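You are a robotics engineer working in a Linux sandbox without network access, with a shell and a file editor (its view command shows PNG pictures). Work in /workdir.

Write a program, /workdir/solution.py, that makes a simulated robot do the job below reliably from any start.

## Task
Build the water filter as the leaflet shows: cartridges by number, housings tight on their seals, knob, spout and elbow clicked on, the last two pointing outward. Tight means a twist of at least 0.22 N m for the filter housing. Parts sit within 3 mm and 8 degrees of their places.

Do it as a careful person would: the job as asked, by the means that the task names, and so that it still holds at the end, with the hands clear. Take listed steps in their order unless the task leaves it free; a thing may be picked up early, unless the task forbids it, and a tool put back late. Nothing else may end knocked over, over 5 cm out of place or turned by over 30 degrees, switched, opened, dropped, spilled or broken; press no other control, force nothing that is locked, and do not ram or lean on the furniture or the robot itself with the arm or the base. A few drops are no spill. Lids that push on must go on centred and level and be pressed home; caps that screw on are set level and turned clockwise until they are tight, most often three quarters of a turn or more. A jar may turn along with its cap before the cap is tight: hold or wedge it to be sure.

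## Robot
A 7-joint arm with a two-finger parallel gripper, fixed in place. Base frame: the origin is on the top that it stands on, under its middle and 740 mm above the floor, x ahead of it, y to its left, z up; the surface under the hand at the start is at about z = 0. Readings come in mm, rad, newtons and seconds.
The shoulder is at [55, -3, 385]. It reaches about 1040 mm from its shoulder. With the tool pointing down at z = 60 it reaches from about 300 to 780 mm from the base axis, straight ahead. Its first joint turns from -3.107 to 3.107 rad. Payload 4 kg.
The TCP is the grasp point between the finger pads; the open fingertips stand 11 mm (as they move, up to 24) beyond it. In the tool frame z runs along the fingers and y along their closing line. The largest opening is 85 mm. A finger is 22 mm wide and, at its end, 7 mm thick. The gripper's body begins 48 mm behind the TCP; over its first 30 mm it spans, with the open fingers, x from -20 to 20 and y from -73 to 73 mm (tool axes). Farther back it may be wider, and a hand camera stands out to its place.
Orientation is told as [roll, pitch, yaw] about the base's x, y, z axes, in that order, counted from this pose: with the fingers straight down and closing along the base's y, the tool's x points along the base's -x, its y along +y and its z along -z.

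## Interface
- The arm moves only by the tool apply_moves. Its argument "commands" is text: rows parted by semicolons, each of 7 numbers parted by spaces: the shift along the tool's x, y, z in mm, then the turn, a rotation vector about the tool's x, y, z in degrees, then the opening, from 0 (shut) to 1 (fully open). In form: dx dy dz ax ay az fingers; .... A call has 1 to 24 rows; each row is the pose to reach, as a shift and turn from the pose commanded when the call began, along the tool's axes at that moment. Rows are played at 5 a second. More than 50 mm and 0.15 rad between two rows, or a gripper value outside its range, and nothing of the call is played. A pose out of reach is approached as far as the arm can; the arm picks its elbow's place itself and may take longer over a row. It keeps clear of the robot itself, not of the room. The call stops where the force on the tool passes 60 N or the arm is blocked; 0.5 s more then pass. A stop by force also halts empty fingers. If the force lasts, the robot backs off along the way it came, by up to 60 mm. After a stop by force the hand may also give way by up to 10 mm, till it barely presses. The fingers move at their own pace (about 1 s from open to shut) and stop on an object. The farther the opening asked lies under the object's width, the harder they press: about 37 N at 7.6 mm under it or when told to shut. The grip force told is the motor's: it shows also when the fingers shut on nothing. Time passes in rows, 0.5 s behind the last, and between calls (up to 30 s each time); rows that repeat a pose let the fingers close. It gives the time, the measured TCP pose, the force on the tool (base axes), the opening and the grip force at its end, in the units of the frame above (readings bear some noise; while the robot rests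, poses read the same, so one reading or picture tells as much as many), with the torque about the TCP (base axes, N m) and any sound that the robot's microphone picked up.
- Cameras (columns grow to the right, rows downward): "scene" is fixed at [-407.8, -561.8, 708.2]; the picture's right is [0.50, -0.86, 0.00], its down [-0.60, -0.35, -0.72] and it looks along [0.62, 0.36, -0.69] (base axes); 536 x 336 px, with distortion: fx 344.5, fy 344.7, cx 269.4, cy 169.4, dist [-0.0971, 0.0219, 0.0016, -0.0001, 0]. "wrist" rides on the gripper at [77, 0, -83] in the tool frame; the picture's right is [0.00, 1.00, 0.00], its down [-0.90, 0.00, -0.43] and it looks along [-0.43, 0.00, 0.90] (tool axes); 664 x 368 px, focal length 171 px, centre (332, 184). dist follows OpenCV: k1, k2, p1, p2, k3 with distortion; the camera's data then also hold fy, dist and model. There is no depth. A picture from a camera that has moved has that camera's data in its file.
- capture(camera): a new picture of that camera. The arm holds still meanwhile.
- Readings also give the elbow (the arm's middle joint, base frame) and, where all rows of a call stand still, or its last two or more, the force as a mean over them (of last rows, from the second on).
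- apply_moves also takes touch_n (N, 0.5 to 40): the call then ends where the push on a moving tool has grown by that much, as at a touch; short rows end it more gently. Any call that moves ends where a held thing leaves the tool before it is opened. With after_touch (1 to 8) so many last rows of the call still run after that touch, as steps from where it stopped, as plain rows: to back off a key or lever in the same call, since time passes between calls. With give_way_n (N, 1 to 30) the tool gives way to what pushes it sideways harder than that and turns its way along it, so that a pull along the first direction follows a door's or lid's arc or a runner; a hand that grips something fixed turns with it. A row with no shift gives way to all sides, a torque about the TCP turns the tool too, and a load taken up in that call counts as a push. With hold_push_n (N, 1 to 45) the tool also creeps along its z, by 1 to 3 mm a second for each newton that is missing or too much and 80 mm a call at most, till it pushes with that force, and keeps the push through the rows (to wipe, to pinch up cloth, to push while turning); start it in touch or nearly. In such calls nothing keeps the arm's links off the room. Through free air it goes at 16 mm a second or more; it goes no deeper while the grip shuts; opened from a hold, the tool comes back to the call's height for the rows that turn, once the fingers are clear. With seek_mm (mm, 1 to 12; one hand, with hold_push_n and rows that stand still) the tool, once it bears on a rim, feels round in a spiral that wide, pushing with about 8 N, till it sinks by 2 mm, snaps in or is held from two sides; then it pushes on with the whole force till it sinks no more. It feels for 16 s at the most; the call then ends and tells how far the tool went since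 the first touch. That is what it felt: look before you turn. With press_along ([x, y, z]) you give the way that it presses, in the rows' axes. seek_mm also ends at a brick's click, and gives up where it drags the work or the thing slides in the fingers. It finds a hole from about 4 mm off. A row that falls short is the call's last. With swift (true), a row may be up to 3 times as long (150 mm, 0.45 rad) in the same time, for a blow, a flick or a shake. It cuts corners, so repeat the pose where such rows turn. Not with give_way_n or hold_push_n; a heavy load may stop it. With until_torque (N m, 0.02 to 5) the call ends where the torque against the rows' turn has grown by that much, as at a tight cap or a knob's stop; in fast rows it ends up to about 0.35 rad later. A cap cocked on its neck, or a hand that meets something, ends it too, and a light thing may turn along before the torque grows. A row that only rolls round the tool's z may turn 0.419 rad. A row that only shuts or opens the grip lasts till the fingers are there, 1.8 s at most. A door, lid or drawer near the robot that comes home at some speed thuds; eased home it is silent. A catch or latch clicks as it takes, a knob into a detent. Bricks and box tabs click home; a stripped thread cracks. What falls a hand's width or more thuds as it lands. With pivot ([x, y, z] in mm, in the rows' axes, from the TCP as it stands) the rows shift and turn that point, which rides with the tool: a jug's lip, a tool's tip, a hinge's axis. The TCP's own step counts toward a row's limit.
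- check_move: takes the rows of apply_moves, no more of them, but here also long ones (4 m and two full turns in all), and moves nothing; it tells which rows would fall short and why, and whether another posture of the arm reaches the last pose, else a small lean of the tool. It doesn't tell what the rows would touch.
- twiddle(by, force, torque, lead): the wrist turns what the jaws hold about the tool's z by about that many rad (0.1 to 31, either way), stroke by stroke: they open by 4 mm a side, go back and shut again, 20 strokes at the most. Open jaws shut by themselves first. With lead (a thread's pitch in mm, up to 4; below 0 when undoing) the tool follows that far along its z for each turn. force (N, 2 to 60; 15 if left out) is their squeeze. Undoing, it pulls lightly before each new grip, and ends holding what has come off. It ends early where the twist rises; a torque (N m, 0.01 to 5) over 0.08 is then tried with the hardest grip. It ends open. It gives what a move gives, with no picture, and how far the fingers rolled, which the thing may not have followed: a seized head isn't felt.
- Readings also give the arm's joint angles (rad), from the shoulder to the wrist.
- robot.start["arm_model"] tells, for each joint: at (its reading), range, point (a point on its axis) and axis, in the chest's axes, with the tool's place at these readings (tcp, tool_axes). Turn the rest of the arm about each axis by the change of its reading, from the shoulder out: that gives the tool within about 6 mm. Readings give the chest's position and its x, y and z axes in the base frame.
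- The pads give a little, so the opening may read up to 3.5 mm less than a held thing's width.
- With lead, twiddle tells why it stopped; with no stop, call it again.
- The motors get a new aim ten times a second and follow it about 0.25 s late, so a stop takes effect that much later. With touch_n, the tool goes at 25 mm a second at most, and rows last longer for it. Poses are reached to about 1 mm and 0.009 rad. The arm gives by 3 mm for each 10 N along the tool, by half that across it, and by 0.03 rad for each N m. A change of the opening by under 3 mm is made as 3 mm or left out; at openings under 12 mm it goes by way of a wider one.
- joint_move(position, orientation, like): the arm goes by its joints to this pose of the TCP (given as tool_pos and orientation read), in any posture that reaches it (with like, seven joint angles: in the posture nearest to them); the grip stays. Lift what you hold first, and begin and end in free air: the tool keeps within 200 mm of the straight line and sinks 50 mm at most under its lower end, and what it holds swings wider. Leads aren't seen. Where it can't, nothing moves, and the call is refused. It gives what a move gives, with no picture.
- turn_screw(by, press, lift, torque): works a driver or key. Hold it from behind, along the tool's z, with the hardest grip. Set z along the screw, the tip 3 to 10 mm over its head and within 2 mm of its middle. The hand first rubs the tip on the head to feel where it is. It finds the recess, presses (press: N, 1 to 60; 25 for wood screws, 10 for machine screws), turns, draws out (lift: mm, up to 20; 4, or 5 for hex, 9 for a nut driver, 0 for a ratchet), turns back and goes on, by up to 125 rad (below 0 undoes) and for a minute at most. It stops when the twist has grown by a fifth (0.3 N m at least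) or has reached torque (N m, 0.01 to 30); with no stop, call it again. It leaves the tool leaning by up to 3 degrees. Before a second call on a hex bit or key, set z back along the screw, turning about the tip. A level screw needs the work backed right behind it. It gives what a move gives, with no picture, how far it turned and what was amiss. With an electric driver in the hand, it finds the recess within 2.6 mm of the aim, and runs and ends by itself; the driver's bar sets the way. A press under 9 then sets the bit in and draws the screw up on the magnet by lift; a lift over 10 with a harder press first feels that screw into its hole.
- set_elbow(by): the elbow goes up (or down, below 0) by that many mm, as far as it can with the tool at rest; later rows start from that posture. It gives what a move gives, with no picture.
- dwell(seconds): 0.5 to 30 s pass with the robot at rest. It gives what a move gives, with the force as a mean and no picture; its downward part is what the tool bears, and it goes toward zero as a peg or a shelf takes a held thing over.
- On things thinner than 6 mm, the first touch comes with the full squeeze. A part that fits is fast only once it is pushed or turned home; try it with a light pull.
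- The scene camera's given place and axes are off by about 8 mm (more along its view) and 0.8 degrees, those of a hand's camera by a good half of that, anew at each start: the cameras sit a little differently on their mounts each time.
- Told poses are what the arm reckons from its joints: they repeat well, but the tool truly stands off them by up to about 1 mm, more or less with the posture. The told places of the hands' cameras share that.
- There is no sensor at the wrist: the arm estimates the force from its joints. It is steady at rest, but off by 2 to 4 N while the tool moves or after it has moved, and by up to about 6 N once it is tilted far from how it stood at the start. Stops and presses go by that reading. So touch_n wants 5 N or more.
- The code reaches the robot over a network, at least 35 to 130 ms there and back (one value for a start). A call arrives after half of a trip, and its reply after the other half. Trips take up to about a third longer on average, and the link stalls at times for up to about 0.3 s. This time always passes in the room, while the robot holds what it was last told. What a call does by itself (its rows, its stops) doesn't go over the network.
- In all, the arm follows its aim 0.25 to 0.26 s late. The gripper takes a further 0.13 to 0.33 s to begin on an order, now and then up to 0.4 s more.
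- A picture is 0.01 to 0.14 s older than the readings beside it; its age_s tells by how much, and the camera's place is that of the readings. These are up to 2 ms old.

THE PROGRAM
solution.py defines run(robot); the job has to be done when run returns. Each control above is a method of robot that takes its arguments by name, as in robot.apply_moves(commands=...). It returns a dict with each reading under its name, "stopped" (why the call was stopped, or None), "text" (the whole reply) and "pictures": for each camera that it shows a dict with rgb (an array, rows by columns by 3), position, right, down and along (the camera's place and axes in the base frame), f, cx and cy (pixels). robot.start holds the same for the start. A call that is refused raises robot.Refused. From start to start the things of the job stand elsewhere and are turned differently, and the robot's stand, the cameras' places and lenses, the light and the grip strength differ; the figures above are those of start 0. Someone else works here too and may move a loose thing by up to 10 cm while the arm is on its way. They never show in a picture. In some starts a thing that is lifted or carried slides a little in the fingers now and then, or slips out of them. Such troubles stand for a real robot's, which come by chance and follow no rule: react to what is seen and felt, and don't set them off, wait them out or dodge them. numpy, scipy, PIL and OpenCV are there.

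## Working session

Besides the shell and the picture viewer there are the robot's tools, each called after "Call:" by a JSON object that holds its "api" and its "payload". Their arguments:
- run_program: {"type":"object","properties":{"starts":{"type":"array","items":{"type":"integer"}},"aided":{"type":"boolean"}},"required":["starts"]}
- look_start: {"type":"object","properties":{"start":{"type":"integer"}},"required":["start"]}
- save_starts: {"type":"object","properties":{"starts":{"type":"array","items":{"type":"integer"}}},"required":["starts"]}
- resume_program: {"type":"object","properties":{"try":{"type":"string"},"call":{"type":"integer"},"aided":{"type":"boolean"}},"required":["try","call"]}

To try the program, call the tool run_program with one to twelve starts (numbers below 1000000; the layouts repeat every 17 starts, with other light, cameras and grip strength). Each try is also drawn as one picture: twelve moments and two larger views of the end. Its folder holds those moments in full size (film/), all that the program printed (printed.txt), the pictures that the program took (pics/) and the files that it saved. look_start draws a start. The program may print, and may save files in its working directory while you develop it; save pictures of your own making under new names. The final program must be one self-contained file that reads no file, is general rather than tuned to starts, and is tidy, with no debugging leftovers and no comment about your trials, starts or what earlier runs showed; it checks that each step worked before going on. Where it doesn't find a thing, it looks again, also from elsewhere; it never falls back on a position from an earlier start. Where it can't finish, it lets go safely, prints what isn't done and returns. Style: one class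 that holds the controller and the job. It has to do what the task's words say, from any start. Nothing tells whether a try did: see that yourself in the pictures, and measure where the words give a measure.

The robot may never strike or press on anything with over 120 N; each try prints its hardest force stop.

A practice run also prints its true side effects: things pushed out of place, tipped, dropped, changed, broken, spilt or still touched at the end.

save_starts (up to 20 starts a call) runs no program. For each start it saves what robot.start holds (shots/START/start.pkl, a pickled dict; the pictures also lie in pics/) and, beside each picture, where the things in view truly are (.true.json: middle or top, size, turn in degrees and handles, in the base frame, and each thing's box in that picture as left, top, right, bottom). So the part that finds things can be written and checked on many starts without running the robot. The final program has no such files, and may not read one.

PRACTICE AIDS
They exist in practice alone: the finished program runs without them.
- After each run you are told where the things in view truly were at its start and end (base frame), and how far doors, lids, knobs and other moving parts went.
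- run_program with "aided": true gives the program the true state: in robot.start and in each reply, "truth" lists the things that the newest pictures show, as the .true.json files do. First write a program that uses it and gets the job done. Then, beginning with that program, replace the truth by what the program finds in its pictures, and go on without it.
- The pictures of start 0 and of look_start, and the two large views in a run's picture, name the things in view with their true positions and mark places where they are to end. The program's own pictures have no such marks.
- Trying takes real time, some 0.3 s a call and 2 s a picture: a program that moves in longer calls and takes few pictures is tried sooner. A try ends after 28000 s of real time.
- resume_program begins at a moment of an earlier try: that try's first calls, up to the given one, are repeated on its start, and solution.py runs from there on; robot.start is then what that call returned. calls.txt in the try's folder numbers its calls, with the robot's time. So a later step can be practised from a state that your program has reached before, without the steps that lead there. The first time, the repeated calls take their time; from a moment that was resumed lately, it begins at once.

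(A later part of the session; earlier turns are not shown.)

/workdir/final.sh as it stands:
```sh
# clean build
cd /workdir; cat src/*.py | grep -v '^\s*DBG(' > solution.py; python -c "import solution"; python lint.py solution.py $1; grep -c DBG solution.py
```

```bash
cd /workdir && chmod +x final.sh && ./final.sh all; wc solution.py; cat src/a_geom.py src/b_model.py src/b_zarm.py
```

```text
long 333 113
long 698 112
long 708 119
long 725 112
long 736 112
long 740 111
long 836 113
long 912 115
long 923 111
long 937 111
long 956 111
long 978 112
long 1246 117
long 1297 112
0
 1679  9818 80871 solution.py
"""Builds the water filter with a 7-joint arm, a parallel gripper and the wrist camera.

Lengths are in mm and angles in rad. A pose is a 4 x 4 matrix in the robot's base frame.
"""
from contextlib import suppress
from functools import cache, partial
from types import SimpleNamespace as Record

import cv2
import numpy as np
from scipy import ndimage
from scipy.optimize import least_squares
from scipy.spatial.transform import Rotation, Slerp

PI = np.pi

# ---------------------------------------------------------------------------- geometry


def wrap(angle):
    return (angle + PI) % (2 * PI) - PI


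def length(vectors):
    return np.linalg.norm(vectors, axis=-1)


def unit(vectors):
    return vectors / (length(vectors)[..., None] + 1e-12)


def pose_of(shift=(0, 0, 0), turn=(0, 0, 0)):
    pose = np.eye(4)
    pose[:3, :3] = Rotation.from_rotvec(turn).as_matrix()
    pose[:3, 3] = shift
    return pose


def standing(x, y, z=0.0, yaw=0.0):
    return pose_of((x, y, z), (0, 0, yaw))


def between(start, goal, share):
    step = np.linalg.inv(start) @ goal
    return start @ pose_of(share * step[:3, 3], share * Rotation.from_matrix(step[:3, :3]).as_rotvec())


def yaw_of(pose):
    return np.arctan2(pose[..., 1, 0], pose[..., 0, 0])


def tilt_of(pose):
    return np.arccos(np.clip(pose[..., 2, 2], -1, 1))


def carried(pose, points):
    """Points given in the axes of a pose, in the axes around it."""
    return np.asarray(points, float) @ pose[:3, :3].T + pose[:3, 3]


def local(pose, points):
    """Points in the axes of a pose."""
    return (np.asarray(points, float) - pose[:3, 3]) @ pose[:3, :3]


def circle(radius, z=0.0, count=16):
    angles = np.arange(count) * 2 * PI / count
    return np.stack([radius * np.cos(angles), radius * np.sin(angles), np.full(count, z)], 1)


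def lattice(xs, ys, zs):
    return np.stack(np.meshgrid(xs, ys, zs, indexing='ij'), -1).astype(float)


def ramp(values, zero, one):
    return np.clip((values - zero) / (one - zero), 0, 1)


# ---------------------------------------------------------------------------- the kit

BASE_SIZE = np.array([340.0, 110.0, 42.0])
BASE_ROUNDING = 2.0
SOCKETS = [(-85, 8), (0, 8), (85, 8)]
KNOB_POST, ELBOW_POST, SPOUT_POST = (146, -27.3), (-145.5, 8), (146, 26)
DECK, POST_TOP, NECK_TOP, SPIGOT_TOP, REST_TOP = 42.0, 56.0, 60.0, 68.0, 16.0
REST_SIZE = np.array([250.0, 44.0])
LEAFLET_WIDTH, LEAFLET_HEIGHT, LEAFLET_SLOPE = 420.0, 266.0, 2.0
THREAD_PITCH = 3.0
LOOSE_HOUSING = 53.0                    # the height of a housing's foot before it is screwed on

CARTRIDGES = ('sediment', 'carbon', 'mineral')

# The leaflet's steps in their order: each part with its seat in the axes of the filter's base.
STEPS = ([('seal', standing(*socket, DECK)) for socket in SOCKETS]
         + [(kind, standing(*socket, DECK)) for kind, socket in zip(CARTRIDGES, SOCKETS)]
         + [('housing', standing(*socket, DECK + 5)) for socket in SOCKETS]
         + [('knob', standing(*KNOB_POST, DECK)), ('elbow', standing(*ELBOW_POST, DECK, PI)),
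            ('spout', standing(*SPOUT_POST, DECK))])


def rod(colour, start, end, radius, bore=0.0):
    """A cylinder; a lone number is a height on the z axis. Glass and labels have no colour."""
    start, end = (np.array((0, 0, p) if np.isscalar(p) else p, float) for p in (start, end))
    axis = unit(end - start)
    side = unit(np.cross(axis, [0, 1, 0]))
    return Record(colour=colour, start=start, end=end, radius=radius, bore=bore, axis=axis,
                  sides=np.array([side, np.cross(axis, side)]), length=length(end - start))


def cartridge_rods(colour):
    return [rod(colour, 0, 38, 17, bore=5), rod(None, 38, 62, 17), rod(colour, 62, 100, 17)]


def spout_rods():
    bend = [(26 - 26 * np.cos(a), 0, 102 + 26 * np.sin(a)) for a in np.linspace(0, PI, 7)]
    pipe = [30, *bend, (52, 0, 90)]
    return ([rod('chrome', 0, 29, 16.5), rod('chrome', 29, 30, 16.5)]
            + [rod('chrome', a, b, 4) for a, b in zip(pipe, pipe[1:])])


RODS = dict(
    housing=[rod('blue', 0, 13, 27.7, bore=23), rod(None, 13, 97, 25), rod('blue', 97, 113, 26.6),
             rod('blue', 113, 115, 25)],
    mineral=cartridge_rods('green'),
    carbon=cartridge_rods('black'),
    sediment=cartridge_rods('white'),
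    seal=[rod('red', 0, 5, 27.3, bore=23)],
    knob=[rod('blue', 0, 24, 14, bore=5), rod('blue', 24, 26, 12)],
    elbow=[rod('white', 0, 34, 13), rod('white', 34, 36, 11),
           rod('white', (10, 0, 26), (26, 0, 26), 8), rod('blue', (26, 0, 26), (30, 0, 26), 6.5)],
    spout=spout_rods())
NECKS = [rod(None, (*socket, DECK), (*socket, NECK_TOP), 22) for socket in SOCKETS]


def skin(rods, step):
    """Points about a step apart all over the rods, and the colour at each."""
    points, colours = [], []
    for piece in rods:
        rings = [(piece.radius, t) for t in np.linspace(0, piece.length, int(piece.length / step) + 2)]
        rings += [(r, t) for r in np.arange(piece.bore, piece.radius, step) for t in (0, piece.length)]
        for radius, t in rings:
            ring = circle(radius, count=int(2 * PI * radius / step) + 3)[:, :2] @ piece.sides
            points.append(piece.start + t * piece.axis + ring)
            colours += [piece.colour] * len(ring)
    return np.vstack(points), np.array(colours, object)


def distance_to_rods(rods, points):
    """How far points lie outside the rods; below 0 inside."""
    nearest = np.inf
    for piece in rods:
        offset = points - (piece.start + piece.end) / 2
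        over = np.stack([abs(offset @ piece.axis) - piece.length / 2,
                         length(offset @ piece.sides.T) - piece.radius], -1)
        nearest = np.minimum(nearest, length(np.maximum(over, 0)) + np.minimum(over.max(-1), 0))
    return nearest


def distance_to_box(low, high, points):
    over = np.maximum(np.subtract(low, points), points - high)
    return length(np.maximum(over, 0)) + np.minimum(over.max(-1), 0)


POINTING = ('elbow', 'spout')           # their x axes must end pointing outward
HEIGHTS = {kind: skin(rods, 5)[0][:, 2].max() for kind, rods in RODS.items()}


def new_part(kind, pose):
    """A loose part; once it is on the filter's base, seat is its pose in the base's axes."""
    return Record(kind=kind, pose=pose, seat=None)


def middle_of(part):
    return carried(part.pose, (0, 0, HEIGHTS[part.kind] / 2))


def points_of(part):
    return carried(part.pose, skin(RODS[part.kind], 6)[0])


def top_of(part):
    return points_of(part)[:, 2].max()


def resting(kind, level, tilt=0.0, spin=0.0):
    """A part's pose when it is spun about its own axis, tilted, and then set down on a level."""
    part = new_part(kind, pose_of(turn=(0, tilt, 0)) @ standing(0, 0, -HEIGHTS[kind] / 2, spin))
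    return pose_of((0, 0, level - points_of(part)[:, 2].min())) @ part.pose


def rests_of(kind):
    """How a part usually rests, and then how it may have come to rest after a slip."""
    if kind == 'seal':
        return ([resting(kind, REST_TOP), resting(kind, NECK_TOP)]
                + [resting(kind, level, tilt) for level in (0, DECK) for tilt in (0, 0.45, 0.9, 1.3)])
    ways = dict(spout=[(1.65, -PI / 2), (1.65, PI / 2), (1.15, 0)],
                elbow=[(PI / 2, -1.38), (PI / 2, 1.38), (PI / 2, 0)]).get(kind, [(PI / 2, 0)])
    return ([resting(kind, 0), resting(kind, LOOSE_HOUSING if kind == 'housing' else DECK)]
            + [resting(kind, level, *way) for level in (0, DECK) for way in ways])


def is_lying(pose):
    return tilt_of(pose) > 1


def has_heading(kind, pose):
    """Whether a turn about the upright changes how a part looks."""
    return kind in POINTING or tilt_of(pose) > 0.3

# ---------------------------------------------------------------------------- the arm

SHOULDER = np.array([60.0, 0.0, 385.0])
UPPER_ARM, FOREARM, WRIST_TO_TCP = 420.8, 314.3, 309.5
NEAREST, FARTHEST = 249.0, 724.0        # of the wrist from the shoulder
MOST_ROLL = 2.7                         # of the camera's side away from straight outward
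PLATE = ((-90, -130, 60), (122, 218, 100))
MAST = (-50, 160)
CAMERA = pose_of((76.9, 0, -83.4), (0, -0.4449, 0)) @ standing(0, 0, 0, PI / 2)
FULL_GAP = 85.0
HIGH = 340.0                            # a height of the TCP that clears all on the table


def hand_pose(position, heading, lean=0.0, roll=0.0):
    """The camera stands out toward the heading, and a lean above 0 tips the wrist that way."""
    pose = pose_of(position)
    pose[:3, :3] = Rotation.from_euler('ZYX', (heading, lean, roll)).as_matrix() * [1, -1, -1]
    return pose


def raised(pose, height):
    return pose_of((0, 0, height)) @ pose


def wrist_of(poses):
    """The wrist's place from the shoulder."""
    return poses[..., :3, 3] - WRIST_TO_TCP * poses[..., :3, 2] - SHOULDER


def to_polar(pose):
    """The wrist's bearing and radius, the TCP's height, heading less bearing, lean and roll."""
    x, y, _ = wrist_of(pose)
    heading, lean, roll = Rotation.from_matrix(pose[:3, :3] * [1, -1, -1]).as_euler('ZYX')
    bearing = np.arctan2(y, x)
    return np.array([bearing, np.hypot(x, y), pose[2, 3], wrap(heading - bearing), lean, roll])


def from_polar(polar):
    """The reverse of to_polar, with the radius brought within reach."""
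    bearing, radius, height, heading, lean, roll = polar
    pose = hand_pose((0, 0, height), bearing + heading, lean, roll)
    wrist = wrist_of(pose)
    limits = np.sqrt(np.maximum(np.array([NEAREST - 3, FARTHEST + 4]) ** 2 - wrist[2] ** 2, 0))
    pose[:2, 3] = np.clip(radius, *limits) * np.array([np.cos(bearing), np.sin(bearing)]) - wrist[:2]
    return pose


def within_reach(pose):
    return from_polar(to_polar(pose))


def in_reach(poses):
    """Whether the arm can take each pose and rise a little way straight up from it."""
    wrist = wrist_of(poses)
    radius, bearing = length(wrist[:, :2]), np.arctan2(wrist[:, 1], wrist[:, 0])
    good = abs(wrap(yaw_of(poses) - bearing)) < MOST_ROLL
    for rise in (0, 30, 60):
        span = np.hypot(radius, wrist[:, 2] + rise)
        bend = np.arccos(np.clip((FOREARM ** 2 + span ** 2 - UPPER_ARM ** 2) / (2 * FOREARM * span), -1, 1))
        slope = np.arctan2(wrist[:, 2] + rise, radius) - bend
        forearm = np.stack([np.cos(slope) * np.cos(bearing), np.cos(slope) * np.sin(bearing),
                            np.sin(slope)], 1)
        good &= (span > NEAREST) & (span < FARTHEST) & ((forearm * poses[:, :3, 2]).sum(1) > -0.3)
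    return good


def fingertip(gap):
    """How far the fingertips stand beyond the TCP at this opening."""
    return np.interp(gap, (7, 20, 34, 52, 70, 85), (24.7, 24.5, 23.5, 21.1, 16.6, 11.4))


def hand_boxes(gap):
    """The hand as boxes (low corner, high corner) in its own axes; the pads come first."""
    tip, half = fingertip(gap), gap / 2
    finger = [((-11, half, tip - 38), (11, half + 7, tip)),
              ((-9, half + 7, tip - 38), (9, half + 12, tip - 10)),
              ((-18, half + 2, tip - 48), (18, half + 20, tip - 36)),
              ((-19, half + 2, tip - 66), (19, half + 31, tip - 48))]
    boxes = [np.sort(np.array(box) * [1, side, 1], 0) for box in finger for side in (-1, 1)]
    return boxes + [np.array(box, float) for box in (
        ((-20, -max(58, half + 31), -100), (20, max(58, half + 31), tip - 66)),
        ((-40, -40, -170), (40, 40, -85)),
        ((40, -24, -120), (109, 24, -72)),
        ((-46, -46, -180), (76, 46, -145)),
        ((-48, -55, -340), (48, 55, -180)))]


@cache
def hand_points(gap):
    """Points on the hand's skin."""
    points = []
    for low, high in hand_boxes(gap):
        step = 8 if high[2] > -60 else 14 if high[2] > -100 else 26
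        block = lattice(*[np.linspace(a, b, int((b - a) / step) + 2) for a, b in zip(low, high)])
        points.append(block[distance_to_box(low, high, block) > -0.01])
    return np.vstack(points)
```

```bash
cd /workdir && cat src/c_see.py src/d_find.py
```

```text
# ---------------------------------------------------------------------------- pictures


def colour_gain(images):
    """Factors for red, green and blue that make white neutral and the table's green 1."""
    rgb = np.concatenate([image[:200:4, ::4].reshape(-1, 3) for image in images]) + 4.0
    warmth = np.log(rgb[:, 0] / rgb[:, 2])
    pale = rgb[(abs(warmth - 0.1) < 0.22) & (rgb.max(1) < 245)]
    pale = pale[pale[:, 1] > np.percentile(pale[:, 1], 85)]
    white = np.median(pale / pale[:, 1:2], 0)
    wood = rgb[warmth - np.log(white[0] / white[2]) > 0.42]
    return 1 / (white * np.percentile(wood[:, 1], 60))


def colour_maps(image, gain):
    """For each colour, how much of it (in per cent) each pixel has; bright white and chrome count double."""
    rgb = ((image + 4.0) * gain).astype(np.float32)
    r, g, b = np.moveaxis(np.log(cv2.GaussianBlur(rgb, (0, 0), 0.6) + 0.03), 2, 0)
    red = ramp(r - 2 * g + b, 0.08, 0.3) * ramp(r - b, 0.25, 0.4)
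    green = ramp(np.minimum(g - r, g - b), 0.05, 0.2)
    blue = ramp(b - r, 0.12, 0.4) * ramp(b - g, 0.0, 0.12)
    grey = ramp(r - b, 0.38, 0.2) * ramp(b - r, 0.35, 0.15) * (1 - green)
    shares = dict(red=red, green=green, blue=blue, chrome=grey + ramp(b, -0.2, 0.5),
                  white=grey * (ramp(b, -0.45, -0.05) + ramp(b, 0, 0.6)),
                  wood=ramp(r - b, 0.24, 0.38) * (1 - red) * ramp(g, -1.7, -1.2),
                  black=ramp(r, 0.1, -0.25) * ramp(np.exp(r) - np.exp(b), 0.25, 0.13) * (1 - green) * (1 - blue))
    return {colour: np.uint8(100 * share + 0.5) for colour, share in shares.items()}


def coloured(view, gain):
    view.gain, view.maps = gain, colour_maps(view.image, gain)
    return view


def make_view(picture, gap):
    """A picture with its camera's pose; `clear` is 1 where the fingers are not in the way."""
    told = pose_of(picture['position'])
    axes = np.array([picture['right'], picture['down'], picture['along']]).T
    told[:3, :3] = Rotation.from_matrix(axes).as_matrix()
    view = Record(image=picture['rgb'], told=told, tool=told @ np.linalg.inv(CAMERA), gap=gap,
                  f=picture['f'], centre=np.array([picture['cx'], picture['cy']]) - 0.5)
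    return mounted(view, np.eye(4))


def mounted(view, mount):
    """Corrects a view for how the camera truly sits on its mount."""
    view.pose = view.told @ mount
    view.clear = np.zeros(view.image.shape[:2], np.uint8)
    view.clear[1:-1, 1:-1] = 1
    for low, high in hand_boxes(view.gap)[:9]:
        corners = carried(view.tool, lattice(*zip(low, high)).reshape(-1, 3))
        cv2.fillConvexPoly(view.clear, cv2.convexHull(project(view, corners).round().astype(np.int32)), 0)
    view.clear = cv2.erode(view.clear, np.ones((5, 5)))
    return view


def unmasked(view):
    """The view with the pixels around the fingers."""
    return Record(**{**vars(view), 'clear': np.ones_like(view.clear)})


def project(view, points, pose=None):
    q = local(view.pose if pose is None else pose, points)
    depth = np.maximum(q[..., 2], 0.03 * length(q[..., :2]) + 0.01)
    return q[..., :2] / depth[..., None] * view.f + view.centre


def sample(image, pixels):
    """An image's values at any array of pixels, 0 outside it."""
    flat = pixels.reshape(-1, 2).astype(np.float32)
    grid = np.resize(flat, (len(flat) // 512 + 1, 512, 2))
    values = cv2.remap(np.float32(image), grid, None, cv2.INTER_LINEAR)
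    return values.reshape((-1,) + image.shape[2:])[:len(flat)].reshape(pixels.shape[:-1] + image.shape[2:])


def seen(views, points, colour):
    """A colour's mean share over the views at these points; steep, near views count most."""
    weights, shares = 0.0, 0.0
    for view in views:
        pixels = project(view, points)
        way = view.pose[:3, 3] - points
        weight = sample(view.clear, pixels) * (way[..., 2] / length(way)) ** 3 * 400 / length(way)
        weights += weight
        shares += weight * np.minimum(sample(view.maps[colour], pixels) / 100, 1)
    return shares / np.maximum(weights, 0.3)


def find_edges(view, pixels, normals, colour, reach):
    """Where, within reach along the outward normals, the colour ends; and which were found."""
    steps = np.arange(-reach - 2.5, reach + 2.51, 0.5)
    path = pixels[:, None] + normals[:, None] * steps[:, None]
    slope = length(ndimage.gaussian_filter1d(sample(view.image, path) * view.gain, 1.3, 1, 1))
    share = sample(view.maps[colour], path) / 100
    before, at, after = slope[:, 3:-5], slope[:, 4:-4], slope[:, 5:-3]
    fall = (share[:, :-8] - share[:, 8:]) * (at >= before) * (at >= after)
    rows = np.arange(len(pixels))
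    best = np.argmax(fall * np.sqrt(at), 1)
    before, at, after = before[rows, best], at[rows, best], after[rows, best]
    offset = steps[best + 4] + 0.25 * (before - after) / np.minimum(before - 2 * at + after, -1e-9)
    found = pixels + normals * np.clip(offset, -reach - 1, reach + 1)[:, None]
    return found, (fall[rows, best] > 0.3) & (sample(view.clear, found) > 0.99)


def match_outline(view, outline, reach):
    """Pairs an outline, pieces of (colour, points, tangents, inner point), with a view's edges."""
    pairs, count = [np.zeros((0, 7))], 0
    for colour, points, tangents, inner in outline:
        pixels = project(view, points)
        normals = unit((project(view, points + 0.1 * tangents) - pixels)[:, ::-1] * [1, -1])
        normals *= np.sign(((pixels - project(view, inner)) * normals).sum(1))[:, None]
        shown = sample(view.clear, pixels) > 0.99
        if shown.any():
            found, good = find_edges(view, pixels[shown], normals[shown], colour, reach)
            pairs.append(np.hstack([points[shown], found, normals[shown]])[good])
            count += shown.sum()
    pairs = np.vstack(pairs)
    return Record(view=view, points=pairs[:, :3], pixels=pairs[:, 3:5], normals=pairs[:, 5:],
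                  count=count)


def misses(matches, motion, mount=None):
    """How many pixels each matched point lies off its edge after a motion of the thing."""
    return np.concatenate([
        ((project(m.view, carried(motion, m.points), None if mount is None else m.view.told @ mount)
          - m.pixels) * m.normals).sum(1) for m in matches])


def base_outline(pose, view, density=1):
    """The rounded upper edges of the base where they stand out against what is behind."""
    eye, pieces = local(pose, view.pose[:3, 3]), []
    core = BASE_SIZE * [0.5, 0.5, 1] - BASE_ROUNDING
    for axis, count in ((0, 28), (1, 56)):
        along = np.eye(3)[1 - axis]
        for out in (np.eye(3)[axis], -np.eye(3)[axis]):
            middle = (out + [0, 0, 1]) * core
            if (eye - middle) @ out < 0:
                normal = unit(np.cross(along, eye - middle))
                middle = middle + BASE_ROUNDING * normal * np.sign(normal @ out)
                points = middle + np.linspace(-1, 1, count * density)[:, None] * along * (core - 5)
                pieces.append(('white', carried(pose, points), pose[:3, 1 - axis],
                               carried(pose, middle - 10 * out)))
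    return pieces


def pad_outline(view):
    """The inner edges of the fully open pads, along their ends and their far sides."""
    tool, pieces = view.told @ np.linalg.inv(CAMERA), []
    for y in (-42.7, 42.7):
        for ends in (((-7, y, 10), (4, y, 10)), ((-11, y, 4), (-11, y, -14))):
            points = carried(tool, np.linspace(*ends, 3))
            pieces.append(('black', points, points[1] - points[0], carried(tool, (0, y, -8))))
    return pieces


def search_white(views, height, area, half, yaws, zones):
    """The best (score, pose) of a flat pattern; zones gives its white and its other points."""
    step = 4
    grid = carried(area, lattice(*[np.arange(-h, h + 1, step) for h in half], [height])[:, :, 0])
    white = seen(views, grid, 'white').astype(np.float32)
    patch = lattice(*[np.arange(-240, 241, step)] * 2, [0])[:, :, 0]
    guesses = []
    for yaw in yaws:
        inside, around = zones(*local(standing(0, 0, 0, yaw), patch).transpose(2, 0, 1)[:2])
        score = cv2.filter2D(white, -1, inside / inside.sum() - around / around.sum())
        guesses.append((score.max(), *grid.reshape(-1, 3)[score.argmax(), :2], yaw))
    score, x, y, yaw = max(guesses)
    return score, standing(x, y, 0, yaw + yaw_of(area))


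def search_base(views, former=None):
    """The rough pose of the white slab, or None; its blue spigots or a former pose tell its ends apart."""
    def zones(x, y):
        beyond = np.maximum(abs(x) - BASE_SIZE[0] / 2, abs(y) - BASE_SIZE[1] / 2)
        return (beyond < 0) & (beyond > -25), (beyond > 0) & (beyond < 25)

    score, pose = search_white(views, BASE_SIZE[2], standing(250, 0), (650, 850),
                               np.arange(0, PI, 0.05), zones)
    spigots = np.vstack([circle(3, 62, 6) + (*socket, 0) for socket in SOCKETS])
    poses = [pose, pose @ standing(0, 0, 0, PI)]
    votes = [seen(views, carried(pose, spigots), 'blue')[0].mean() for pose in poses]
    if former is not None:
        votes = [pose[:2, 0] @ former[:2, 0] for pose in poses]
    return poses[np.argmax(votes)] if score > 0.45 and abs(votes[0] - votes[1]) > 0.08 else None


def search_leaflet(views, base):
    """The middle of the leaflet's foot edge behind the base, with y toward its back, or None."""
    def zones(x, y):
        beyond = np.maximum(abs(x) - LEAFLET_WIDTH / 2, -y)
        return (beyond < 0) & (beyond > -20) & (y < 70), (beyond > 0) & (beyond < 20) & (y < 70)

    score, pose = search_white(views, 0, base @ standing(0, 260), (460, 220),
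                               np.arange(-0.7, 0.7, 0.025), zones)
    DBG('leaflet', score)
    return pose if score > 0.45 else None


def calibrate(views, base):
    """The camera's true seat on its mount and the base's pose, from the base's and pads' edges."""
    mount, values = np.eye(4), np.zeros(9)
    spread = np.array([50, 50, 0.5, 15, 15, 15, 0.025, 0.025, 0.025])

    def unpack(v):
        return base @ standing(v[0], v[1], 0, v[2]), pose_of(v[3:6], v[6:])

    def errors(v):
        new_pose, new_mount = unpack(v)
        return np.r_[misses(matches, new_pose @ np.linalg.inv(pose), new_mount),
                     misses(pads, np.eye(4), new_mount), v / spread]

    pose = base
    for reach in (12, 8, 4, 2, 1.5):
        matches = [match_outline(view, base_outline(pose, view), reach) for view in views]
        pads = [match_outline(unmasked(view), pad_outline(view) if reach < 3 else [], reach)
                for view in views]
        result = least_squares(errors, values, loss='cauchy', f_scale=reach / 5, x_scale=spread)
        values = result.x
        pose, mount = unpack(values)
        views = [mounted(view, mount) for view in views]
    support = (abs(result.fun[:-9]) < 1).sum() / max(1, sum(m.count for m in matches + pads))
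    DBG(values[3:6], np.degrees(values[6:]), support, np.median(abs(result.fun)))
    return mount, pose, support

def hulls_of(rods, pose, view):
    """The outline of each rod in a picture."""
    ring, hulls = circle(1, count=32)[:, :2], []
    for piece in rods:
        rims = [end + piece.radius * ring @ piece.sides for end in (piece.start, piece.end)]
        hulls.append(cv2.convexHull(project(view, carried(pose, np.vstack(rims))).astype(np.float32)))
    return hulls


def masked(view, world, target=None):
    """The view without the pixels of the parts that may hide a target part, or of all parts."""
    def distance(part):
        return length(part.pose[:2, 3] - view.pose[:2, 3])

    shapes = [(RODS[part.kind], part.pose) for part in world.parts
              if target is None or distance(part) < distance(target) - 10]
    if target is not None and target.kind == 'seal':
        shapes.append((NECKS, world.base))
    clear = np.ones_like(view.clear)
    for rods, pose in shapes:
        if local(view.pose, pose[:3, 3])[2] > 40:
            for hull in hulls_of(rods, pose, view):
                cv2.fillConvexPoly(clear, hull.round().astype(np.int32), 0)
    return Record(**{**vars(view), 'clear': view.clear * cv2.erode(clear, np.ones((3, 3)))})


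def part_outline(kind, pose, view):
    """The coloured stretches of a part's silhouette; upright chrome only mirrors the table."""
    eye, hulls = local(pose, view.pose[:3, 3]), hulls_of(RODS[kind], pose, view)
    pieces = []
    for piece, own in zip(RODS[kind], hulls):
        upright = abs(pose[2, :3] @ piece.axis) > 0.99 and piece.length > 2
        if piece.colour is None or piece.colour == 'chrome' and upright:
            continue
        points, tangents = [], []
        outward = circle(1, count=int(piece.radius * 3))[:, :2] @ piece.sides
        for end, facing in ((piece.start, -piece.axis), (piece.end, piece.axis)):
            edge = outward[(outward @ (eye - end) > piece.radius) != (facing @ (eye - end) > 0)]
            points += list(end + piece.radius * edge)
            tangents += list(np.cross(edge, piece.axis))
        across = piece.sides @ (eye - piece.start)
        if length(across) > piece.radius:
            seen_length = piece.length * length(across) / length(eye - piece.start)
            for sign in (-1, 1):
                angle = np.arctan2(*across[::-1]) + sign * np.arccos(piece.radius / length(across))
                flank = piece.start + piece.radius * np.array([np.cos(angle), np.sin(angle)]) @ piece.sides
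                for t in np.linspace(0, piece.length, int(seen_length / 2) + 2)[1:-1]:
                    points.append(flank + t * piece.axis)
                    tangents.append(piece.axis)
        if points:
            points = carried(pose, points)
            outer = [all(cv2.pointPolygonTest(hull, tuple(pixel), True) < 0.05
                         for hull in hulls if hull is not own) for pixel in project(view, points)]
            pieces.append((piece.colour, points[outer], np.array(tangents)[outer] @ pose[:3, :3].T,
                           carried(pose, (piece.start + piece.end) / 2)))
    return pieces


def fit(views, kind, pose, spread, reaches=(5, 2.5, 1.5), frame=None):
    """Moves a thing until its outline lies on the views' edges.

    spread tells how far it may shift along and turn about the axes of frame (upright axes
    through the thing if left out). Gives the pose and the share of the outline that was found.
    """
    frame = pose_of(pose[:3, 3]) if frame is None else frame
    spread = np.r_[spread, 0.4]
    free = np.flatnonzero(spread)
    start, values = np.linalg.inv(frame) @ pose, np.zeros(len(free))

    def unpack(v):
        full = np.zeros(7)
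        full[free] = v * spread[free]
        return frame @ pose_of(full[:3], full[3:6]) @ start, full[6]

    def errors(v):
        new_pose, blur = unpack(v)
        return np.r_[misses(matches, new_pose @ np.linalg.inv(pose)) + blur, v * 0.7]

    for reach in reaches:
        matches = [match_outline(view, base_outline(pose, view, 3) if kind == 'base'
                                 else part_outline(kind, pose, view), reach) for view in views]
        result = least_squares(errors, values, loss='soft_l1', f_scale=reach / 5, xtol=1e-4)
        values = result.x
        pose = unpack(values)[0]
    return pose, (abs(result.fun[:-len(free)]) < 1).sum() / max(20, sum(m.count for m in matches))


def top_view_probes(kind, rest):
    """Points on and just beside a resting part as seen from above: (point, colour, weight)."""
    points, colours = skin(RODS[kind], 1.0)
    points = carried(rest, points)
    corner = points[:, :2].min(0) - 12
    cells = ((points[:, :2] - corner) / 2).round().astype(int)
    top = np.full(cells.max(0) + 7, -1)
    order = np.argsort(points[:, 2])
    top[tuple(cells[order].T)] = order
    gap, nearest = ndimage.distance_transform_edt(top < 0, return_indices=True)
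    depth = ndimage.distance_transform_edt(top >= 0)
    top = top[tuple(nearest)]
    probes = []
    for zone, sign in (((depth > 1) & (depth < 4), 1), ((gap > 1) & (gap < 4), -1)):
        spots = np.argwhere(zone & colours[top].astype(bool))
        spots = spots[np.argsort(np.arange(len(spots)) * 0.618 % 1)[:48]]
        probes += [((*(corner + 2 * spot), points[top[tuple(spot)], 2]), colours[top[tuple(spot)]],
                    sign / len(spots)) for spot in spots]
    return probes


def search_part(views, kind, rest, area, half, count, turns):
    """The likeliest poses, as (score, pose), of a part that rests so within half around area."""
    step, layer, rim = 2, 7, 70
    grid = carried(area, lattice(*[np.arange(-h, h + 1, step) for h in half], [0])[:, :, 0])
    probes, layers = top_view_probes(kind, rest), {}
    for point, colour, _ in probes:
        level = round(point[2] / layer)
        if (level, colour) not in layers:
            share = seen(views, grid + (0, 0, level * layer), colour)
            layers[level, colour] = np.pad(share.astype(np.float32), rim, 'edge')
    best, best_yaw = np.full(grid.shape[:2], -1.0), np.zeros(grid.shape[:2])
    for yaw in np.arange(turns) * 2 * PI / turns:
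        cells = carried(standing(0, 0, 0, yaw), [probe[0] for probe in probes])[:, :2] / step + rim
        score = sum(weight * layers[round(point[2] / layer), colour][i:i + len(grid), j:j + len(grid[0])]
                    for (point, colour, weight), (i, j) in zip(probes, cells.round().astype(int)))
        best_yaw[score > best] = yaw
        best = np.maximum(best, score)
    found = []
    for _ in range(count):
        peak = np.unravel_index(best.argmax(), best.shape)
        found.append((best[peak], standing(*grid[peak], best_yaw[peak] + yaw_of(area)) @ rest))
        best[length(grid - grid[peak]) < 25] = -1
    return found


def nearest_views(views, point, count=5):
    showing = [view for view in views if sample(view.clear, project(view, point)) > 0]
    return sorted(showing, key=lambda view: length(view.pose[:3, 3] - point))[:count]


def is_on(part, goal):
    """Whether a part lies so near its goal that it only needs fastening."""
    offset = np.linalg.inv(goal) @ part.pose
    limits = (7, 20, 0.6) if part.kind == 'seal' else (3, 10, 0.2)
    return np.less((length(offset[:2, 3]), offset[2, 3], tilt_of(offset)), limits).all()


def is_camouflaged(world, part):
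    """Whether a part is the elbow on its post, where it hardly stands out against the base."""
    return part.kind == 'elbow' and is_on(part, world.base @ dict(STEPS)['elbow'])


def is_shown(world, part, support):
    """Whether that share of its outline proves a part."""
    return support > (0.17 if is_camouflaged(world, part) else 0.42)


def refit(views, world, part):
    """Fits a part as it rests; of the elbow on its post only the heading is open."""
    shift = 0.15 if is_camouflaged(world, part) else 6
    spread = (shift, shift, 0, 0, 0, 0.3 * has_heading(part.kind, part.pose))
    near = fit(views, part.kind, part.pose, spread)
    wide = near if near[1] > 0.7 else fit(views, part.kind, part.pose, spread, (12, 7, 4, 2.5, 1.5))
    return wide if wide[1] > near[1] + 0.05 else near


def is_possible(world, part):
    """Whether a part would be in the work place, and neither float nor lie inside something known."""
    points = points_of(part)
    heights = points[:, 2] - fixed_heights(world, points)
    x, y, _ = middle_of(part) - SHOULDER
    if (heights < -6).mean() > 0.2 or heights.min() > 25 or np.hypot(x, y) > 880 or abs(np.arctan2(y, x)) > 2.5:
        return False
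    others = [other for other in world.parts if other.kind == part.kind
              or 'seal' not in (part.kind, other.kind) and (part.kind != 'housing' or other.seat is None)]
    return all(distance_to_rods(RODS[other.kind], local(other.pose, points)).min() > -2.2
               and length(middle_of(other) - middle_of(part)) > 15 for other in others)


def guess_parts(views, world, kind, rests, around=None):
    """Parts of a kind that seem to rest in these ways, anywhere or around a point, as (merit, part)."""
    zone = (world.base @ standing(-40, 20), (540, 330), 10) if around is None else (standing(*around[:2]), (24, 24), 1)
    guesses = []
    for rest in rests:
        headed = has_heading(kind, rest)
        for score, pose in search_part(views, kind, rest, *zone, 36 if headed else 1):
            part = new_part(kind, pose)
            near = nearest_views(views, middle_of(part))
            if score > 0.2 and near and is_possible(world, part):
                part.pose, support = fit(near, kind, pose, (8, 8, 0, 0, 0, 0.3 * headed), (3, 1.5))
                guesses.append((score + support, part))
    return sorted(guesses, key=lambda guess: -guess[0])


def best_reading(views, world, guesses):
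    """The guess that close views bear out best, maybe askew, and how much of its outline shows."""
    kind = guesses[0].kind
    level = max((refit(views, world, guess) for guess in guesses), key=lambda reading: reading[1])
    askew = fit(views, kind, level[0], (6, 6, 10, 0.3, 0.3, 0.3 * has_heading(kind, level[0])), (10, 6, 3, 1.5))
    level, askew = ((new_part(kind, pose), support) for pose, support in (level, askew))
    differs = abs(tilt_of(askew[0].pose) - tilt_of(level[0].pose)) > 0.15
    if kind == 'seal':
        differs = abs(top_of(askew[0]) - top_of(level[0])) > 6
    DBG('reading', kind, level[1], askew[1], SIX(np.linalg.inv(guesses[0].pose) @ askew[0].pose))
    return askew if differs and askew[1] > max(level[1] + 0.05, 0.6) else level


def hollowness(view, part, height):
    """How much darker than its rim the middle of a part's end face is, at this height on its axis."""
    def brightness(radius):
        rings = lattice((-1.5, 0, 1.5), (-1.5, 0, 1.5), range(-3, 4)).reshape(-1, 1, 3) + circle(radius, height)
        return sample(view.image, project(view, carried(part.pose, rings))).max(-1) + 10

    foot = RODS[part.kind][0]
    return (np.median(brightness((foot.radius + foot.bore) / 2), 1) / brightness(0.6 * foot.bore).max(1)).max()


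def is_lacking(world, kind):
    return sum(step[0] == kind for step in STEPS) > sum(part.kind == kind for part in world.parts)


def part_on(world, kind, seat):
    """The part that has been put on a seat or is seen to lie there, if any."""
    for part in world.parts:
        if part.kind == kind and is_on(part, world.base @ seat):
            if part.seat is None and kind not in POINTING:
                part.seat, part.pose = seat, world.base @ seat
            return part if part.seat is not None else None
    return None


def find_rest(world):
    """The pose of the wooden rest under the row of seals, or None."""
    row = np.array([part.pose[:2, 3] for part in world.parts
                    if part.kind == 'seal' and abs(part.pose[2, 3] - REST_TOP) < 3])
    if len(row) < 2:
        return None
    x, y = np.linalg.svd(row - row.mean(0))[2][0]
    return standing(*row.mean(0), 0, np.arctan2(y, x))


def find_clutter(views, world):
    """Heights of whatever else may stand about: columns where no view sees the table."""
    grid = MAP_POINTS[2::4, 2::4]
    heights = np.zeros(grid.shape[:2], np.float32)
    known = cv2.dilate(known_heights(world), np.ones((17, 17)))[2::4, 2::4]
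    rising = known == 0
    for z in np.arange(10, LEAFLET_HEIGHT, 20):
        rising[rising] = seen(views, grid[rising] + (0, 0, z), 'wood') < 0.12
        heights[rising] = z + 20
    heights = cv2.morphologyEx(heights, cv2.MORPH_OPEN, np.ones((2, 2)))
    return cv2.resize(heights, None, fx=4, fy=4, interpolation=cv2.INTER_NEAREST)
```

```bash
cd /workdir && cat src/e_plan.py
```

```text
# ---------------------------------------------------------------------------- planning

MAP_CORNER, MAP_STEP = np.array([-550.0, -950.0]), 2.5
MAP_POINTS = lattice(*[corner + MAP_STEP * np.arange(n) for corner, n in zip(MAP_CORNER, (640, 760))],
                     [0])[:, :, 0]
MARGINS = {2.5: 300.0, 5.0: 2.5, 10.0: 0.8, 15.0: 0.35, 25.0: 0.12}    # and the cost of entering each
TOO_DEAR = 100.0
DETOUR = 7.0                            # the cost of setting a part down to take it anew
RUN_IN = 35.0                           # how far the hand goes along its own axis to take a part
STRADDLE = 48.0                         # an opening that passes a neck but not its seal
DRAG_GAP = 8.0                          # an opening that keeps a round part from rolling
STROKE = PI / 2                         # of the hand, when it turns a housing
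LEAST_STEEP = 0.45                      # the sine of the fingers' slope
ALL_ROUND = range(0, 360, 10)
LEANS = (0, 6, 12, 18, 24, 30, 36, 42, 50)


def grip(point, width, bite, gap, price=0.0, turns=ALL_ROUND, leans=LEANS, rolls=(0,), pinch=0.0,
         kept=(1, 1), exact=True, lying=False):
    """A way to hold a part: the hand's poses in the part's axes, at angles in degrees.

    The pads close on the point, where the part has this width, and their tips reach past it by
    the bite; gap is the opening on the way in, and pinch the one asked for to hold. kept tells
    whether lean and roll last while the part is held, or whether it rights itself between the
    pads. A grip that is not exact, or is for a lying part, serves only to move it to a free spot.
    """
    def hand(turn, lean, roll):
        place = carried(standing(0, 0, 0, turn), point) if turns is ALL_ROUND else point
        return hand_pose(place, turn, lean, roll) @ pose_of((0, 0, bite - fingertip(width)))

    angles = np.radians([(turn, lean, roll) for roll in np.unique([rolls, np.negative(rolls)])
                         for lean in np.unique([leans, np.negative(leans)]) for turn in turns])
    return Record(point=point, width=width, gap=gap, pinch=pinch, exact=exact and not lying, lying=lying,
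                  prices=price + 30 * (1 - kept[1]) * abs(angles[:, 2]),
                  takes=np.array([hand(*three) for three in angles]),
                  holds=np.array([hand(*three) for three in angles * (1, *kept)]))


def lying_grips(point, width, depth, gap, **angles):
    """Grips for a part on its side, with the fingers reaching a depth below the point."""
    leans = np.array([38, 46, 54, 72, 90, 108, 126])
    bites = (depth - 11 * abs(np.cos(np.radians(leans)))) / np.sin(np.radians(leans))
    return [grip(point, width, bite, gap, 3.0, leans=[lean], lying=True, **angles)
            for lean, bite in zip(leans, bites)]


CARTRIDGE_GRIPS = [grip((0, 0, 82), 34, 19, 52), *lying_grips((0, 0, 68), 34, 13, 48),
                   *lying_grips((0, 0, 32), 34, 13, 48)[3:]]
TURNING_GRIP = grip((0, 0, 106), 55, 13, 70, 1.0)
GRIPS = dict(
    sediment=CARTRIDGE_GRIPS, carbon=CARTRIDGE_GRIPS, mineral=CARTRIDGE_GRIPS,
    seal=[grip((0, side, 2 + 0.19 * lean), 6, 2, 18, lean / 2, leans=[lean], pinch=3.5)
          for side in (-24.6, 24.6) for lean in (0, 3, 6, 9, 12)]
    + [grip((0, 0, 2.5), 53, 7, 68, leans=range(0, 90, 10), pinch=50, kept=(0, 1), exact=False)],
    housing=[grip((0, 0, 106), 55, 22, 70), TURNING_GRIP, *lying_grips((0, 0, 76), 50, 17, 66),
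             *lying_grips((0, 0, 38), 50, 17, 66)[3:]],
    knob=[grip((0, 0, 16), 28, 12, 42), grip((0, 0, 18), 28, 7, 42, 2.0), *lying_grips((0, 0, 15), 28, 10.5, 42),
          grip((0, 0, 13), 26, 7, 42, 3.0, leans=[0], rolls=[90], lying=True)],
    elbow=[grip((0, 0, 20), 26, 16, 40, 0.0, (-15, 0, 15, 165, 180, 195)),
           grip((0, 0, 24), 26, 12, 40, 1.0, (-15, 0, 15, 165, 180, 195)),
           grip((25, 0, 26), 16, 18, 32, 4.0, (0, 180), LEANS[:7], LEANS),
           grip((25, 0, 26), 16, 9, 32, 6.0, (0, 180), LEANS[:7], LEANS),
           grip((8.5, 0, 26), 43, 9, 55, 7.0, (90, 270)),
           *lying_grips((8.5, 0, 25), 43, 7.5, 55, turns=(90, 270), rolls=[11], kept=(1, 0)),
           grip((0, 0, 18), 36, 5, 52, 3.0, leans=[0], rolls=[90], lying=True)],
    spout=[grip((3, 0, 106), 8, 19, 30, 0.0, (0, 180), LEANS[:7], LEANS[:4], kept=(1, 0)),
           grip((7, 0, 117), 8, 12, 26, 2.0, (0, 180), LEANS[:7], LEANS[:4], kept=(1, 0)),
           grip((14, 0, 124), 8, 10, 22, 4.0, (0, 180), LEANS[:7], LEANS[:5], kept=(1, 0)),
           *lying_grips((0, 0, 16), 32, 12, 46, turns=(90, 270))])


def fixed_heights(world, points):
    """The top of the robot's stand, the seals' rest, the filter's base or the leaflet under each point."""
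    flat = points * [1, 1, 0]
    heights = np.where(distance_to_box(*PLATE, flat + (0, 0, 80)) < -12, PLATE[1][2], 0.0)
    for column in (SHOULDER[:2], MAST):
        heights[length(flat[..., :2] - column) < 50] = 500
    for pose, size, top in ((world.rest, REST_SIZE, REST_TOP - 1.5), (world.base, BASE_SIZE[:2], DECK)):
        if pose is not None:
            heights[(abs(local(pose, flat)[..., :2]) < size / 2).all(-1)] = top
    if world.leaflet is not None:
        x, y = np.moveaxis(local(world.leaflet, flat), -1, 0)[:2]
        sheet = (abs(x) < LEAFLET_WIDTH / 2 + 4) & (y > -4) & (y < 250)
        heights[sheet] = np.minimum((y[sheet] + 4) * LEAFLET_SLOPE, LEAFLET_HEIGHT)
    return heights


def cells_of(points):
    cells = ((points[..., :2] - MAP_CORNER) / MAP_STEP).round().astype(int)
    return tuple(np.moveaxis(np.clip(cells, 0, np.array(MAP_POINTS.shape[:2]) - 1), -1, 0))


def known_heights(world, without=None):
    """A map of the tops of all known things but one part and, for a seal on its seat, the necks."""
    heights = fixed_heights(world, MAP_POINTS).astype(np.float32)
    shapes = [(RODS[part.kind], part.pose) for part in world.parts if part is not without]
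    for_seal = without is not None and without.kind == 'seal'
    if not for_seal:
        heights = np.maximum(heights, 3)
    if not for_seal or without.seat is None:
        shapes.append((NECKS, world.base))
    for rods, pose in shapes:
        points = carried(pose, skin(rods, 1.7)[0])
        np.maximum.at(heights, cells_of(points), points[:, 2])
    return heights


def ground_of(world, without=None):
    """The height maps that the hand has to stay above: known things by margin, and clutter."""
    def widened(heights, margin):
        size = 2 * round(margin / MAP_STEP) + 1
        return cv2.dilate(heights, cv2.getStructuringElement(cv2.MORPH_ELLIPSE, (size, size)))

    heights = known_heights(world, without)
    return Record(known={margin: widened(heights, margin) for margin in MARGINS},
                  clutter=widened(world.clutter, 10))


def swept(poses, points):
    return points @ poses[:, :3, :3].transpose(0, 2, 1) + poses[:, None, :3, 3]


def pose_costs(ground, poses, gap, run_in=0.0):
    """How awkward each pose of the hand is; TOO_DEAR or more where it cannot be taken.

    The hand comes straight down, but for a last run-in along its own axis.
    """
    costs = np.full(len(poses), 100 * TOO_DEAR)
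    good = in_reach(poses) & (poses[:, 2, 2] < -LEAST_STEEP)
    poses, shape = poses[good], hand_points(gap)
    wrist = wrist_of(poses)
    roll = wrap(yaw_of(poses) - np.arctan2(wrist[:, 1], wrist[:, 0]))
    cost = ((PI - tilt_of(poses)) / 0.2) ** 1.5 + 0.15 * roll ** 2 + 16 * ramp(length(wrist[:, :2]), 300, 100) ** 2
    points = np.array([swept(poses, shape), swept(poses, shape - (0, 0, run_in))])
    cells, heights = cells_of(points), points[..., 2].copy()
    points[1, ..., 2] = np.maximum(heights[1], PLATE[1][2])
    to_plate = np.full(heights.shape, np.inf)
    close = points[..., 0] < PLATE[1][0] + max(MARGINS)
    to_plate[close] = distance_to_box(*PLATE, points[close])
    behind_tips = ramp(fingertip(gap) - shape[:, 2], 5, 40)
    for margin, price in MARGINS.items():
        inside = (heights - margin * behind_tips < ground.known[margin][cells] - 0.01) | (to_plate < margin)
        cost += price * np.sqrt(inside.any(0).sum(1))
    costs[good] = cost + 0.5 * np.sqrt(np.minimum((heights < ground.clutter[cells] - 0.01).any(0).sum(1), 150))
    return costs


def free_spots(world, ground, part):
    """Poses to stand a part in: clear of things, amid where the parts first stood, and near it."""
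    spots = carried(world.base, lattice(np.arange(-440, 441, 40), np.arange(-200, 201, 40), [0]))
    spots = np.vstack([middle_of(part) * [1, 1, 0], spots.reshape(-1, 3)])
    tops = np.maximum(ground.known[25.0], ground.clutter)
    room = np.vstack([circle(28), circle(45 if is_lying(part.pose) else 0)])
    crowded = (tops[cells_of(spots[:, None] + room)] > 5).sum(1)
    outside = np.array([cv2.pointPolygonTest(world.field, tuple(spot[:2]), True) < -5 for spot in spots])
    remote = np.maximum(abs(length(spots[:, :2] - SHOULDER[:2]) - 450) - 110, 0)
    order = np.argsort(length(spots - part.pose[:3, 3]) + 4 * remote + 1000 * crowded + 5000 * outside)
    return np.array([standing(*spot, yaw) for spot in spots[order[:10]] for yaw in np.radians(ALL_ROUND[::3])])


def plan_carry(world, part, goal):
    """The cheapest grasp to take a part to its goal or, as a first stage, to a free spot.

    A part that need not point may arrive turned about its axis. One that lies where it cannot
    be stood up is first moved as it lies.
    """
    def staged(spots, next_hold, next_gap, extra):
        """Plans to leave the part at one of the spots, where it can be taken anew."""
        onward = DETOUR + extra + pose_costs(ground, spots @ next_hold, next_gap, RUN_IN)
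        too_flat = (spots[0] @ holds)[:, 2, 2] > -LEAST_STEEP
        for index in np.argsort(picks + TOO_DEAR * too_flat)[:12]:
            costs = onward + np.linspace(0, 1, len(spots))
            costs += picks[index] + pose_costs(ground, spots @ holds[index], grips[index].gap, RUN_IN)
            yield Record(part=part, grip=grips[index], take=takes[index], hold=holds[index],
                         cost=costs.min(), spot=spots[costs.argmin()])

    ground, kinds = ground_of(world, part), [g for g in GRIPS[part.kind] if is_lying(part.pose) or not g.lying]
    grips = [g for g in kinds for _ in g.takes]
    takes, holds = np.vstack([g.takes for g in kinds]), np.vstack([g.holds for g in kinds])
    picks = np.hstack([g.prices + pose_costs(ground, part.pose @ g.takes, g.gap, RUN_IN) for g in kinds])
    for pose in world.tried:
        misfits = part.pose @ takes - pose
        picks += DETOUR * (length(misfits[:, :3, 3]) / 25 + length(misfits[:, :3, 0]) < 0.6)
    puts = np.hstack([g.prices + 2 * pose_costs(ground, goal @ g.holds, g.gap) if g.exact
                      else g.prices + np.inf for g in kinds])
    arrivals = np.arange(len(grips))
    if part.kind not in POINTING:
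        count = len(ALL_ROUND)
        arrivals = np.repeat(arrivals[::count] + puts.reshape(-1, count).argmin(1), count)
    best = (picks + puts[arrivals]).argmin()
    plans = [Record(part=part, grip=grips[best], take=takes[best], hold=holds[best], spot=None,
                    cost=picks[best] + puts[arrivals[best]],
                    turn=holds[arrivals[best]] @ np.linalg.inv(holds[best]))]
    if plans[0].cost > DETOUR + picks.min() + puts.min():
        spots = free_spots(world, ground, part)
        plans += staged(spots, holds[puts.argmin()], grips[puts.argmin()].gap, puts.min())
        if is_lying(part.pose):
            camera, across, fingers = (part.pose @ takes)[:, 2, :3].T
            righting = (0.1 * camera + 3 * abs(across) + fingers + 3 * (holds[:, 2, 2] > -LEAST_STEEP)).argmin()
            plans += staged(spots @ pose_of(middle_of(part) * (-1, -1, 0)) @ part.pose,
                            takes[righting], grips[righting].gap, TOO_DEAR / 2)
    return min(plans, key=lambda plan: plan.cost)


def plan_drag(world, part):
    """A pose with the fingertips on top of a part, and a shift that drags it into the open."""
    ground, points = ground_of(world, part), points_of(part)
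    top = points[points[:, 2] > points[:, 2].max() - 3].mean(0)
    poses, best = poses_onto(top, DRAG_GAP, LEANS[::2]), (np.inf, None, None)
    grasps = pose_costs(ground, poses, DRAG_GAP) + 10 * abs(poses[:, :3, 1] @ part.pose[:3, 2])
    for shift in circle(60):
        on_way = points + np.multiply.outer((0.3, 0.6, 1), shift)[:, None]
        blocked, crowded = ((on_way[..., 2] + 4 < tops[cells_of(on_way)]).mean()
                            for tops in (ground.known[2.5], np.maximum(ground.known[25.0], ground.clutter)))
        astray = max(0, -cv2.pointPolygonTest(world.field, tuple((top + shift)[:2]), True))
        remote = abs(length((top + shift - SHOULDER)[:2]) - 450)
        costs = (grasps + pose_costs(ground, pose_of(shift) @ poses, DRAG_GAP)
                 + pose_costs(ground, pose_of(shift / 2) @ poses, DRAG_GAP)) / 3
        costs += 300 * blocked + 60 * crowded + 0.3 * astray + 0.05 * remote
        if costs.min() < best[0]:
            best = (costs.min(), poses[costs.argmin()], shift)
    return best


def spaced(poses, stride):
    """Rows along a finely sampled path: about stride mm each, shorter toward both ends."""
    turns = Rotation.from_matrix(poses[:, :3, :3])
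    strides = np.maximum(length(np.diff(poses[:, :3, 3], axis=0)) / stride,
                         (turns[:-1].inv() * turns[1:]).magnitude() / 0.13)
    along = np.r_[0, np.cumsum(strides + 1e-9)]
    count = int(np.ceil(along[-1] + 1.8))
    pace = np.minimum(1, 0.37 * np.minimum(np.arange(1, count + 1), np.arange(count, 0, -1)))
    stops = np.minimum(np.cumsum(pace) / pace.sum(), 1) * along[-1]
    places = np.transpose([np.interp(stops, along, poses[:, axis, 3]) for axis in range(3)])
    return [pose_of(place, turn) for place, turn in zip(places, Slerp(along, turns)(stops).as_rotvec())]


def arch(start, goal, height):
    """A path up to a height, round the robot at a distance from it, and down to the goal."""
    first, last = to_polar(start), to_polar(goal)
    corners = np.array([first, first, first, last, last, last])
    corners[1:5, 2] = height
    if abs(first - last)[[0, 3]].max() > 0.4:
        corners[2:4, 1] = np.maximum(corners[2:4, 1], 340)
    legs = [np.linspace(a, b, 2 + int(abs((b - a) * [400, 1, 1, 150, 300, 300]).max() / 10))
            for a, b in zip(corners, corners[1:])]
    return np.array([start] + [from_polar(polar) for polar in np.vstack(legs)[1:-1]] + [goal])


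def route(ground, start, goal, shape):
    """The lowest arch that keeps these points of the hand and its load clear."""
    for height in np.arange(max(start[2, 3], goal[2, 3]), 480, 15):
        path = arch(start, goal, height)
        points = swept(path[path[:, 2, 3] > height - 0.01], shape)
        cells = cells_of(points)
        tops = np.maximum(ground.known[15.0][cells], ground.clutter[cells])
        if (points[..., 2] > np.minimum(tops, LEAFLET_HEIGHT) + 18).all():
            break
    return path


def calibration_poses(base):
    """Poses of the hand low over the middle of the base, with the camera on four sides."""
    bearing = np.arctan2(*(base[:2, 3] - SHOULDER[:2])[::-1])
    return [hand_pose((*base[:2, 3], height), bearing + heading) @ pose_of((-30, 0, 0))
            for heading, height in ((-2.4, 200), (-0.8, 165), (0.8, 200), (2.4, 165))]


def overlook(point, height):
    """A pose of the hand that has the camera over a point and the wrist at an easy distance."""
    offset, (x, y) = 120, point[:2] - SHOULDER[:2]
    headings = np.array([0, 1.3, 2.4])
    across, ahead = offset * np.sin(headings), offset * np.cos(headings)
    radii = np.sqrt(np.maximum(x * x + y * y - across ** 2, 0)) - ahead
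    best = (abs(radii - 480) + 25 * headings).argmin()
    radius = np.clip(radii[best], 320, 640)
    bearing = np.arctan2(y, x) - np.arctan2(across[best], radius + ahead[best])
    return from_polar((np.clip(bearing, -2.3, 1.5), radius, height, headings[best], -0.2, 0))


def view_costs(world, poses, point):
    """How poorly the camera sees a point from each pose of the open hand, and the ways to the camera."""
    eyes = poses @ CAMERA
    x, y, z = np.array([local(eye, point) for eye in eyes]).T
    hidden = (abs(x) > z) | (y < -0.85 * z) | (y > 0.1 * z)
    return pose_costs(ground_of(world), poses, FULL_GAP) + z / 30 + 30 * hidden, eyes[:, :3, 3] - point


def close_poses(world, point):
    """Two easy poses that show a point from different sides, above any part whose place is not known."""
    level = max([point[2]] + [HEIGHTS[kind] for kind in RODS if is_lacking(world, kind)])
    poses = np.array([within_reach(hand_pose((*point[:2], height), heading) @ pose_of((-15, 0, 0)))
                      for height in (level + 80, level + 140, HIGH) for heading in np.radians(ALL_ROUND)])
    costs, ways = view_costs(world, poses, point)
    sides = unit(ways[:, :2])
    pairs = costs + costs[:, None] + 8 * np.maximum(sides @ sides.T, -0.5)
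    return poses[list(np.unravel_index(pairs.argmin(), pairs.shape))]


def facing_pose(world, point, normal):
    """An easy pose that shows an upright face at a point."""
    poses = np.array([within_reach(hand_pose(point + out * normal + (0, 0, height), heading))
                      for height in (60, 110, 170) for out in (0, 50, 100)
                      for heading in np.radians(ALL_ROUND[::2])])
    costs, ways = view_costs(world, poses, point)
    return poses[(costs - 25 * unit(ways) @ normal).argmin()]


def easiest(costs, poses, hand):
    return poses[(costs + 0.3 * abs(wrap(yaw_of(poses) - yaw_of(hand)))).argmin()]


def poses_onto(point, gap, leans):
    """Poses of the hand with the lowest edges of the fingertips level with a point, around it."""
    return np.array([hand_pose(point, heading, lean) @ pose_of((-11 * np.sign(lean), 0, -fingertip(gap)))
                     for lean in np.radians(np.unique([leans, np.negative(leans)]))
                     for heading in np.radians(ALL_ROUND)])


def press_pose(world, part, hand):
    """The easiest pose with the shut fingertips on top of a part."""
    poses = poses_onto(carried(part.pose, (0, 0, HEIGHTS[part.kind])), 0, LEANS)
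    return easiest(pose_costs(ground_of(world, part), poses, 0), poses, hand)


def straddle_pose(world, seal, way):
    """The easiest pose with the fingertips on a seal astride its neck, closing about along a way."""
    poses = poses_onto(carried(seal.pose, (0, 0, HEIGHTS['seal'])), STRADDLE, LEANS[:4])
    return poses[(pose_costs(ground_of(world, seal), poses, 70) - 20 * abs(poses[:, :3, 1] @ way)).argmin()]


def turning_pose(world, housing, hand):
    """The easiest grasp of a housing that allows a clockwise stroke."""
    poses = housing.pose @ TURNING_GRIP.holds
    costs = pose_costs(ground_of(world, housing), poses, TURNING_GRIP.gap).reshape(-1, len(ALL_ROUND))
    steps = round(STROKE / np.radians(ALL_ROUND.step))
    costs = np.max([np.roll(costs, step, 1) for step in range(steps + 1)], 0).ravel()
    return easiest(costs + 30 * (tilt_of(poses) < PI - 0.01), poses, hand)


def resting_place(world, load):
    """The easiest free place to stand the load."""
    ground = ground_of(world, load.part)
    spots = free_spots(world, ground, load.part)
    return spots[pose_costs(ground, spots @ np.linalg.inv(load.in_hand), load.gap).argmin()]


def move_base(world, pose):
    world.base = pose
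    for part in world.parts:
        if part.seat is not None:
            part.pose = pose @ part.seat
```

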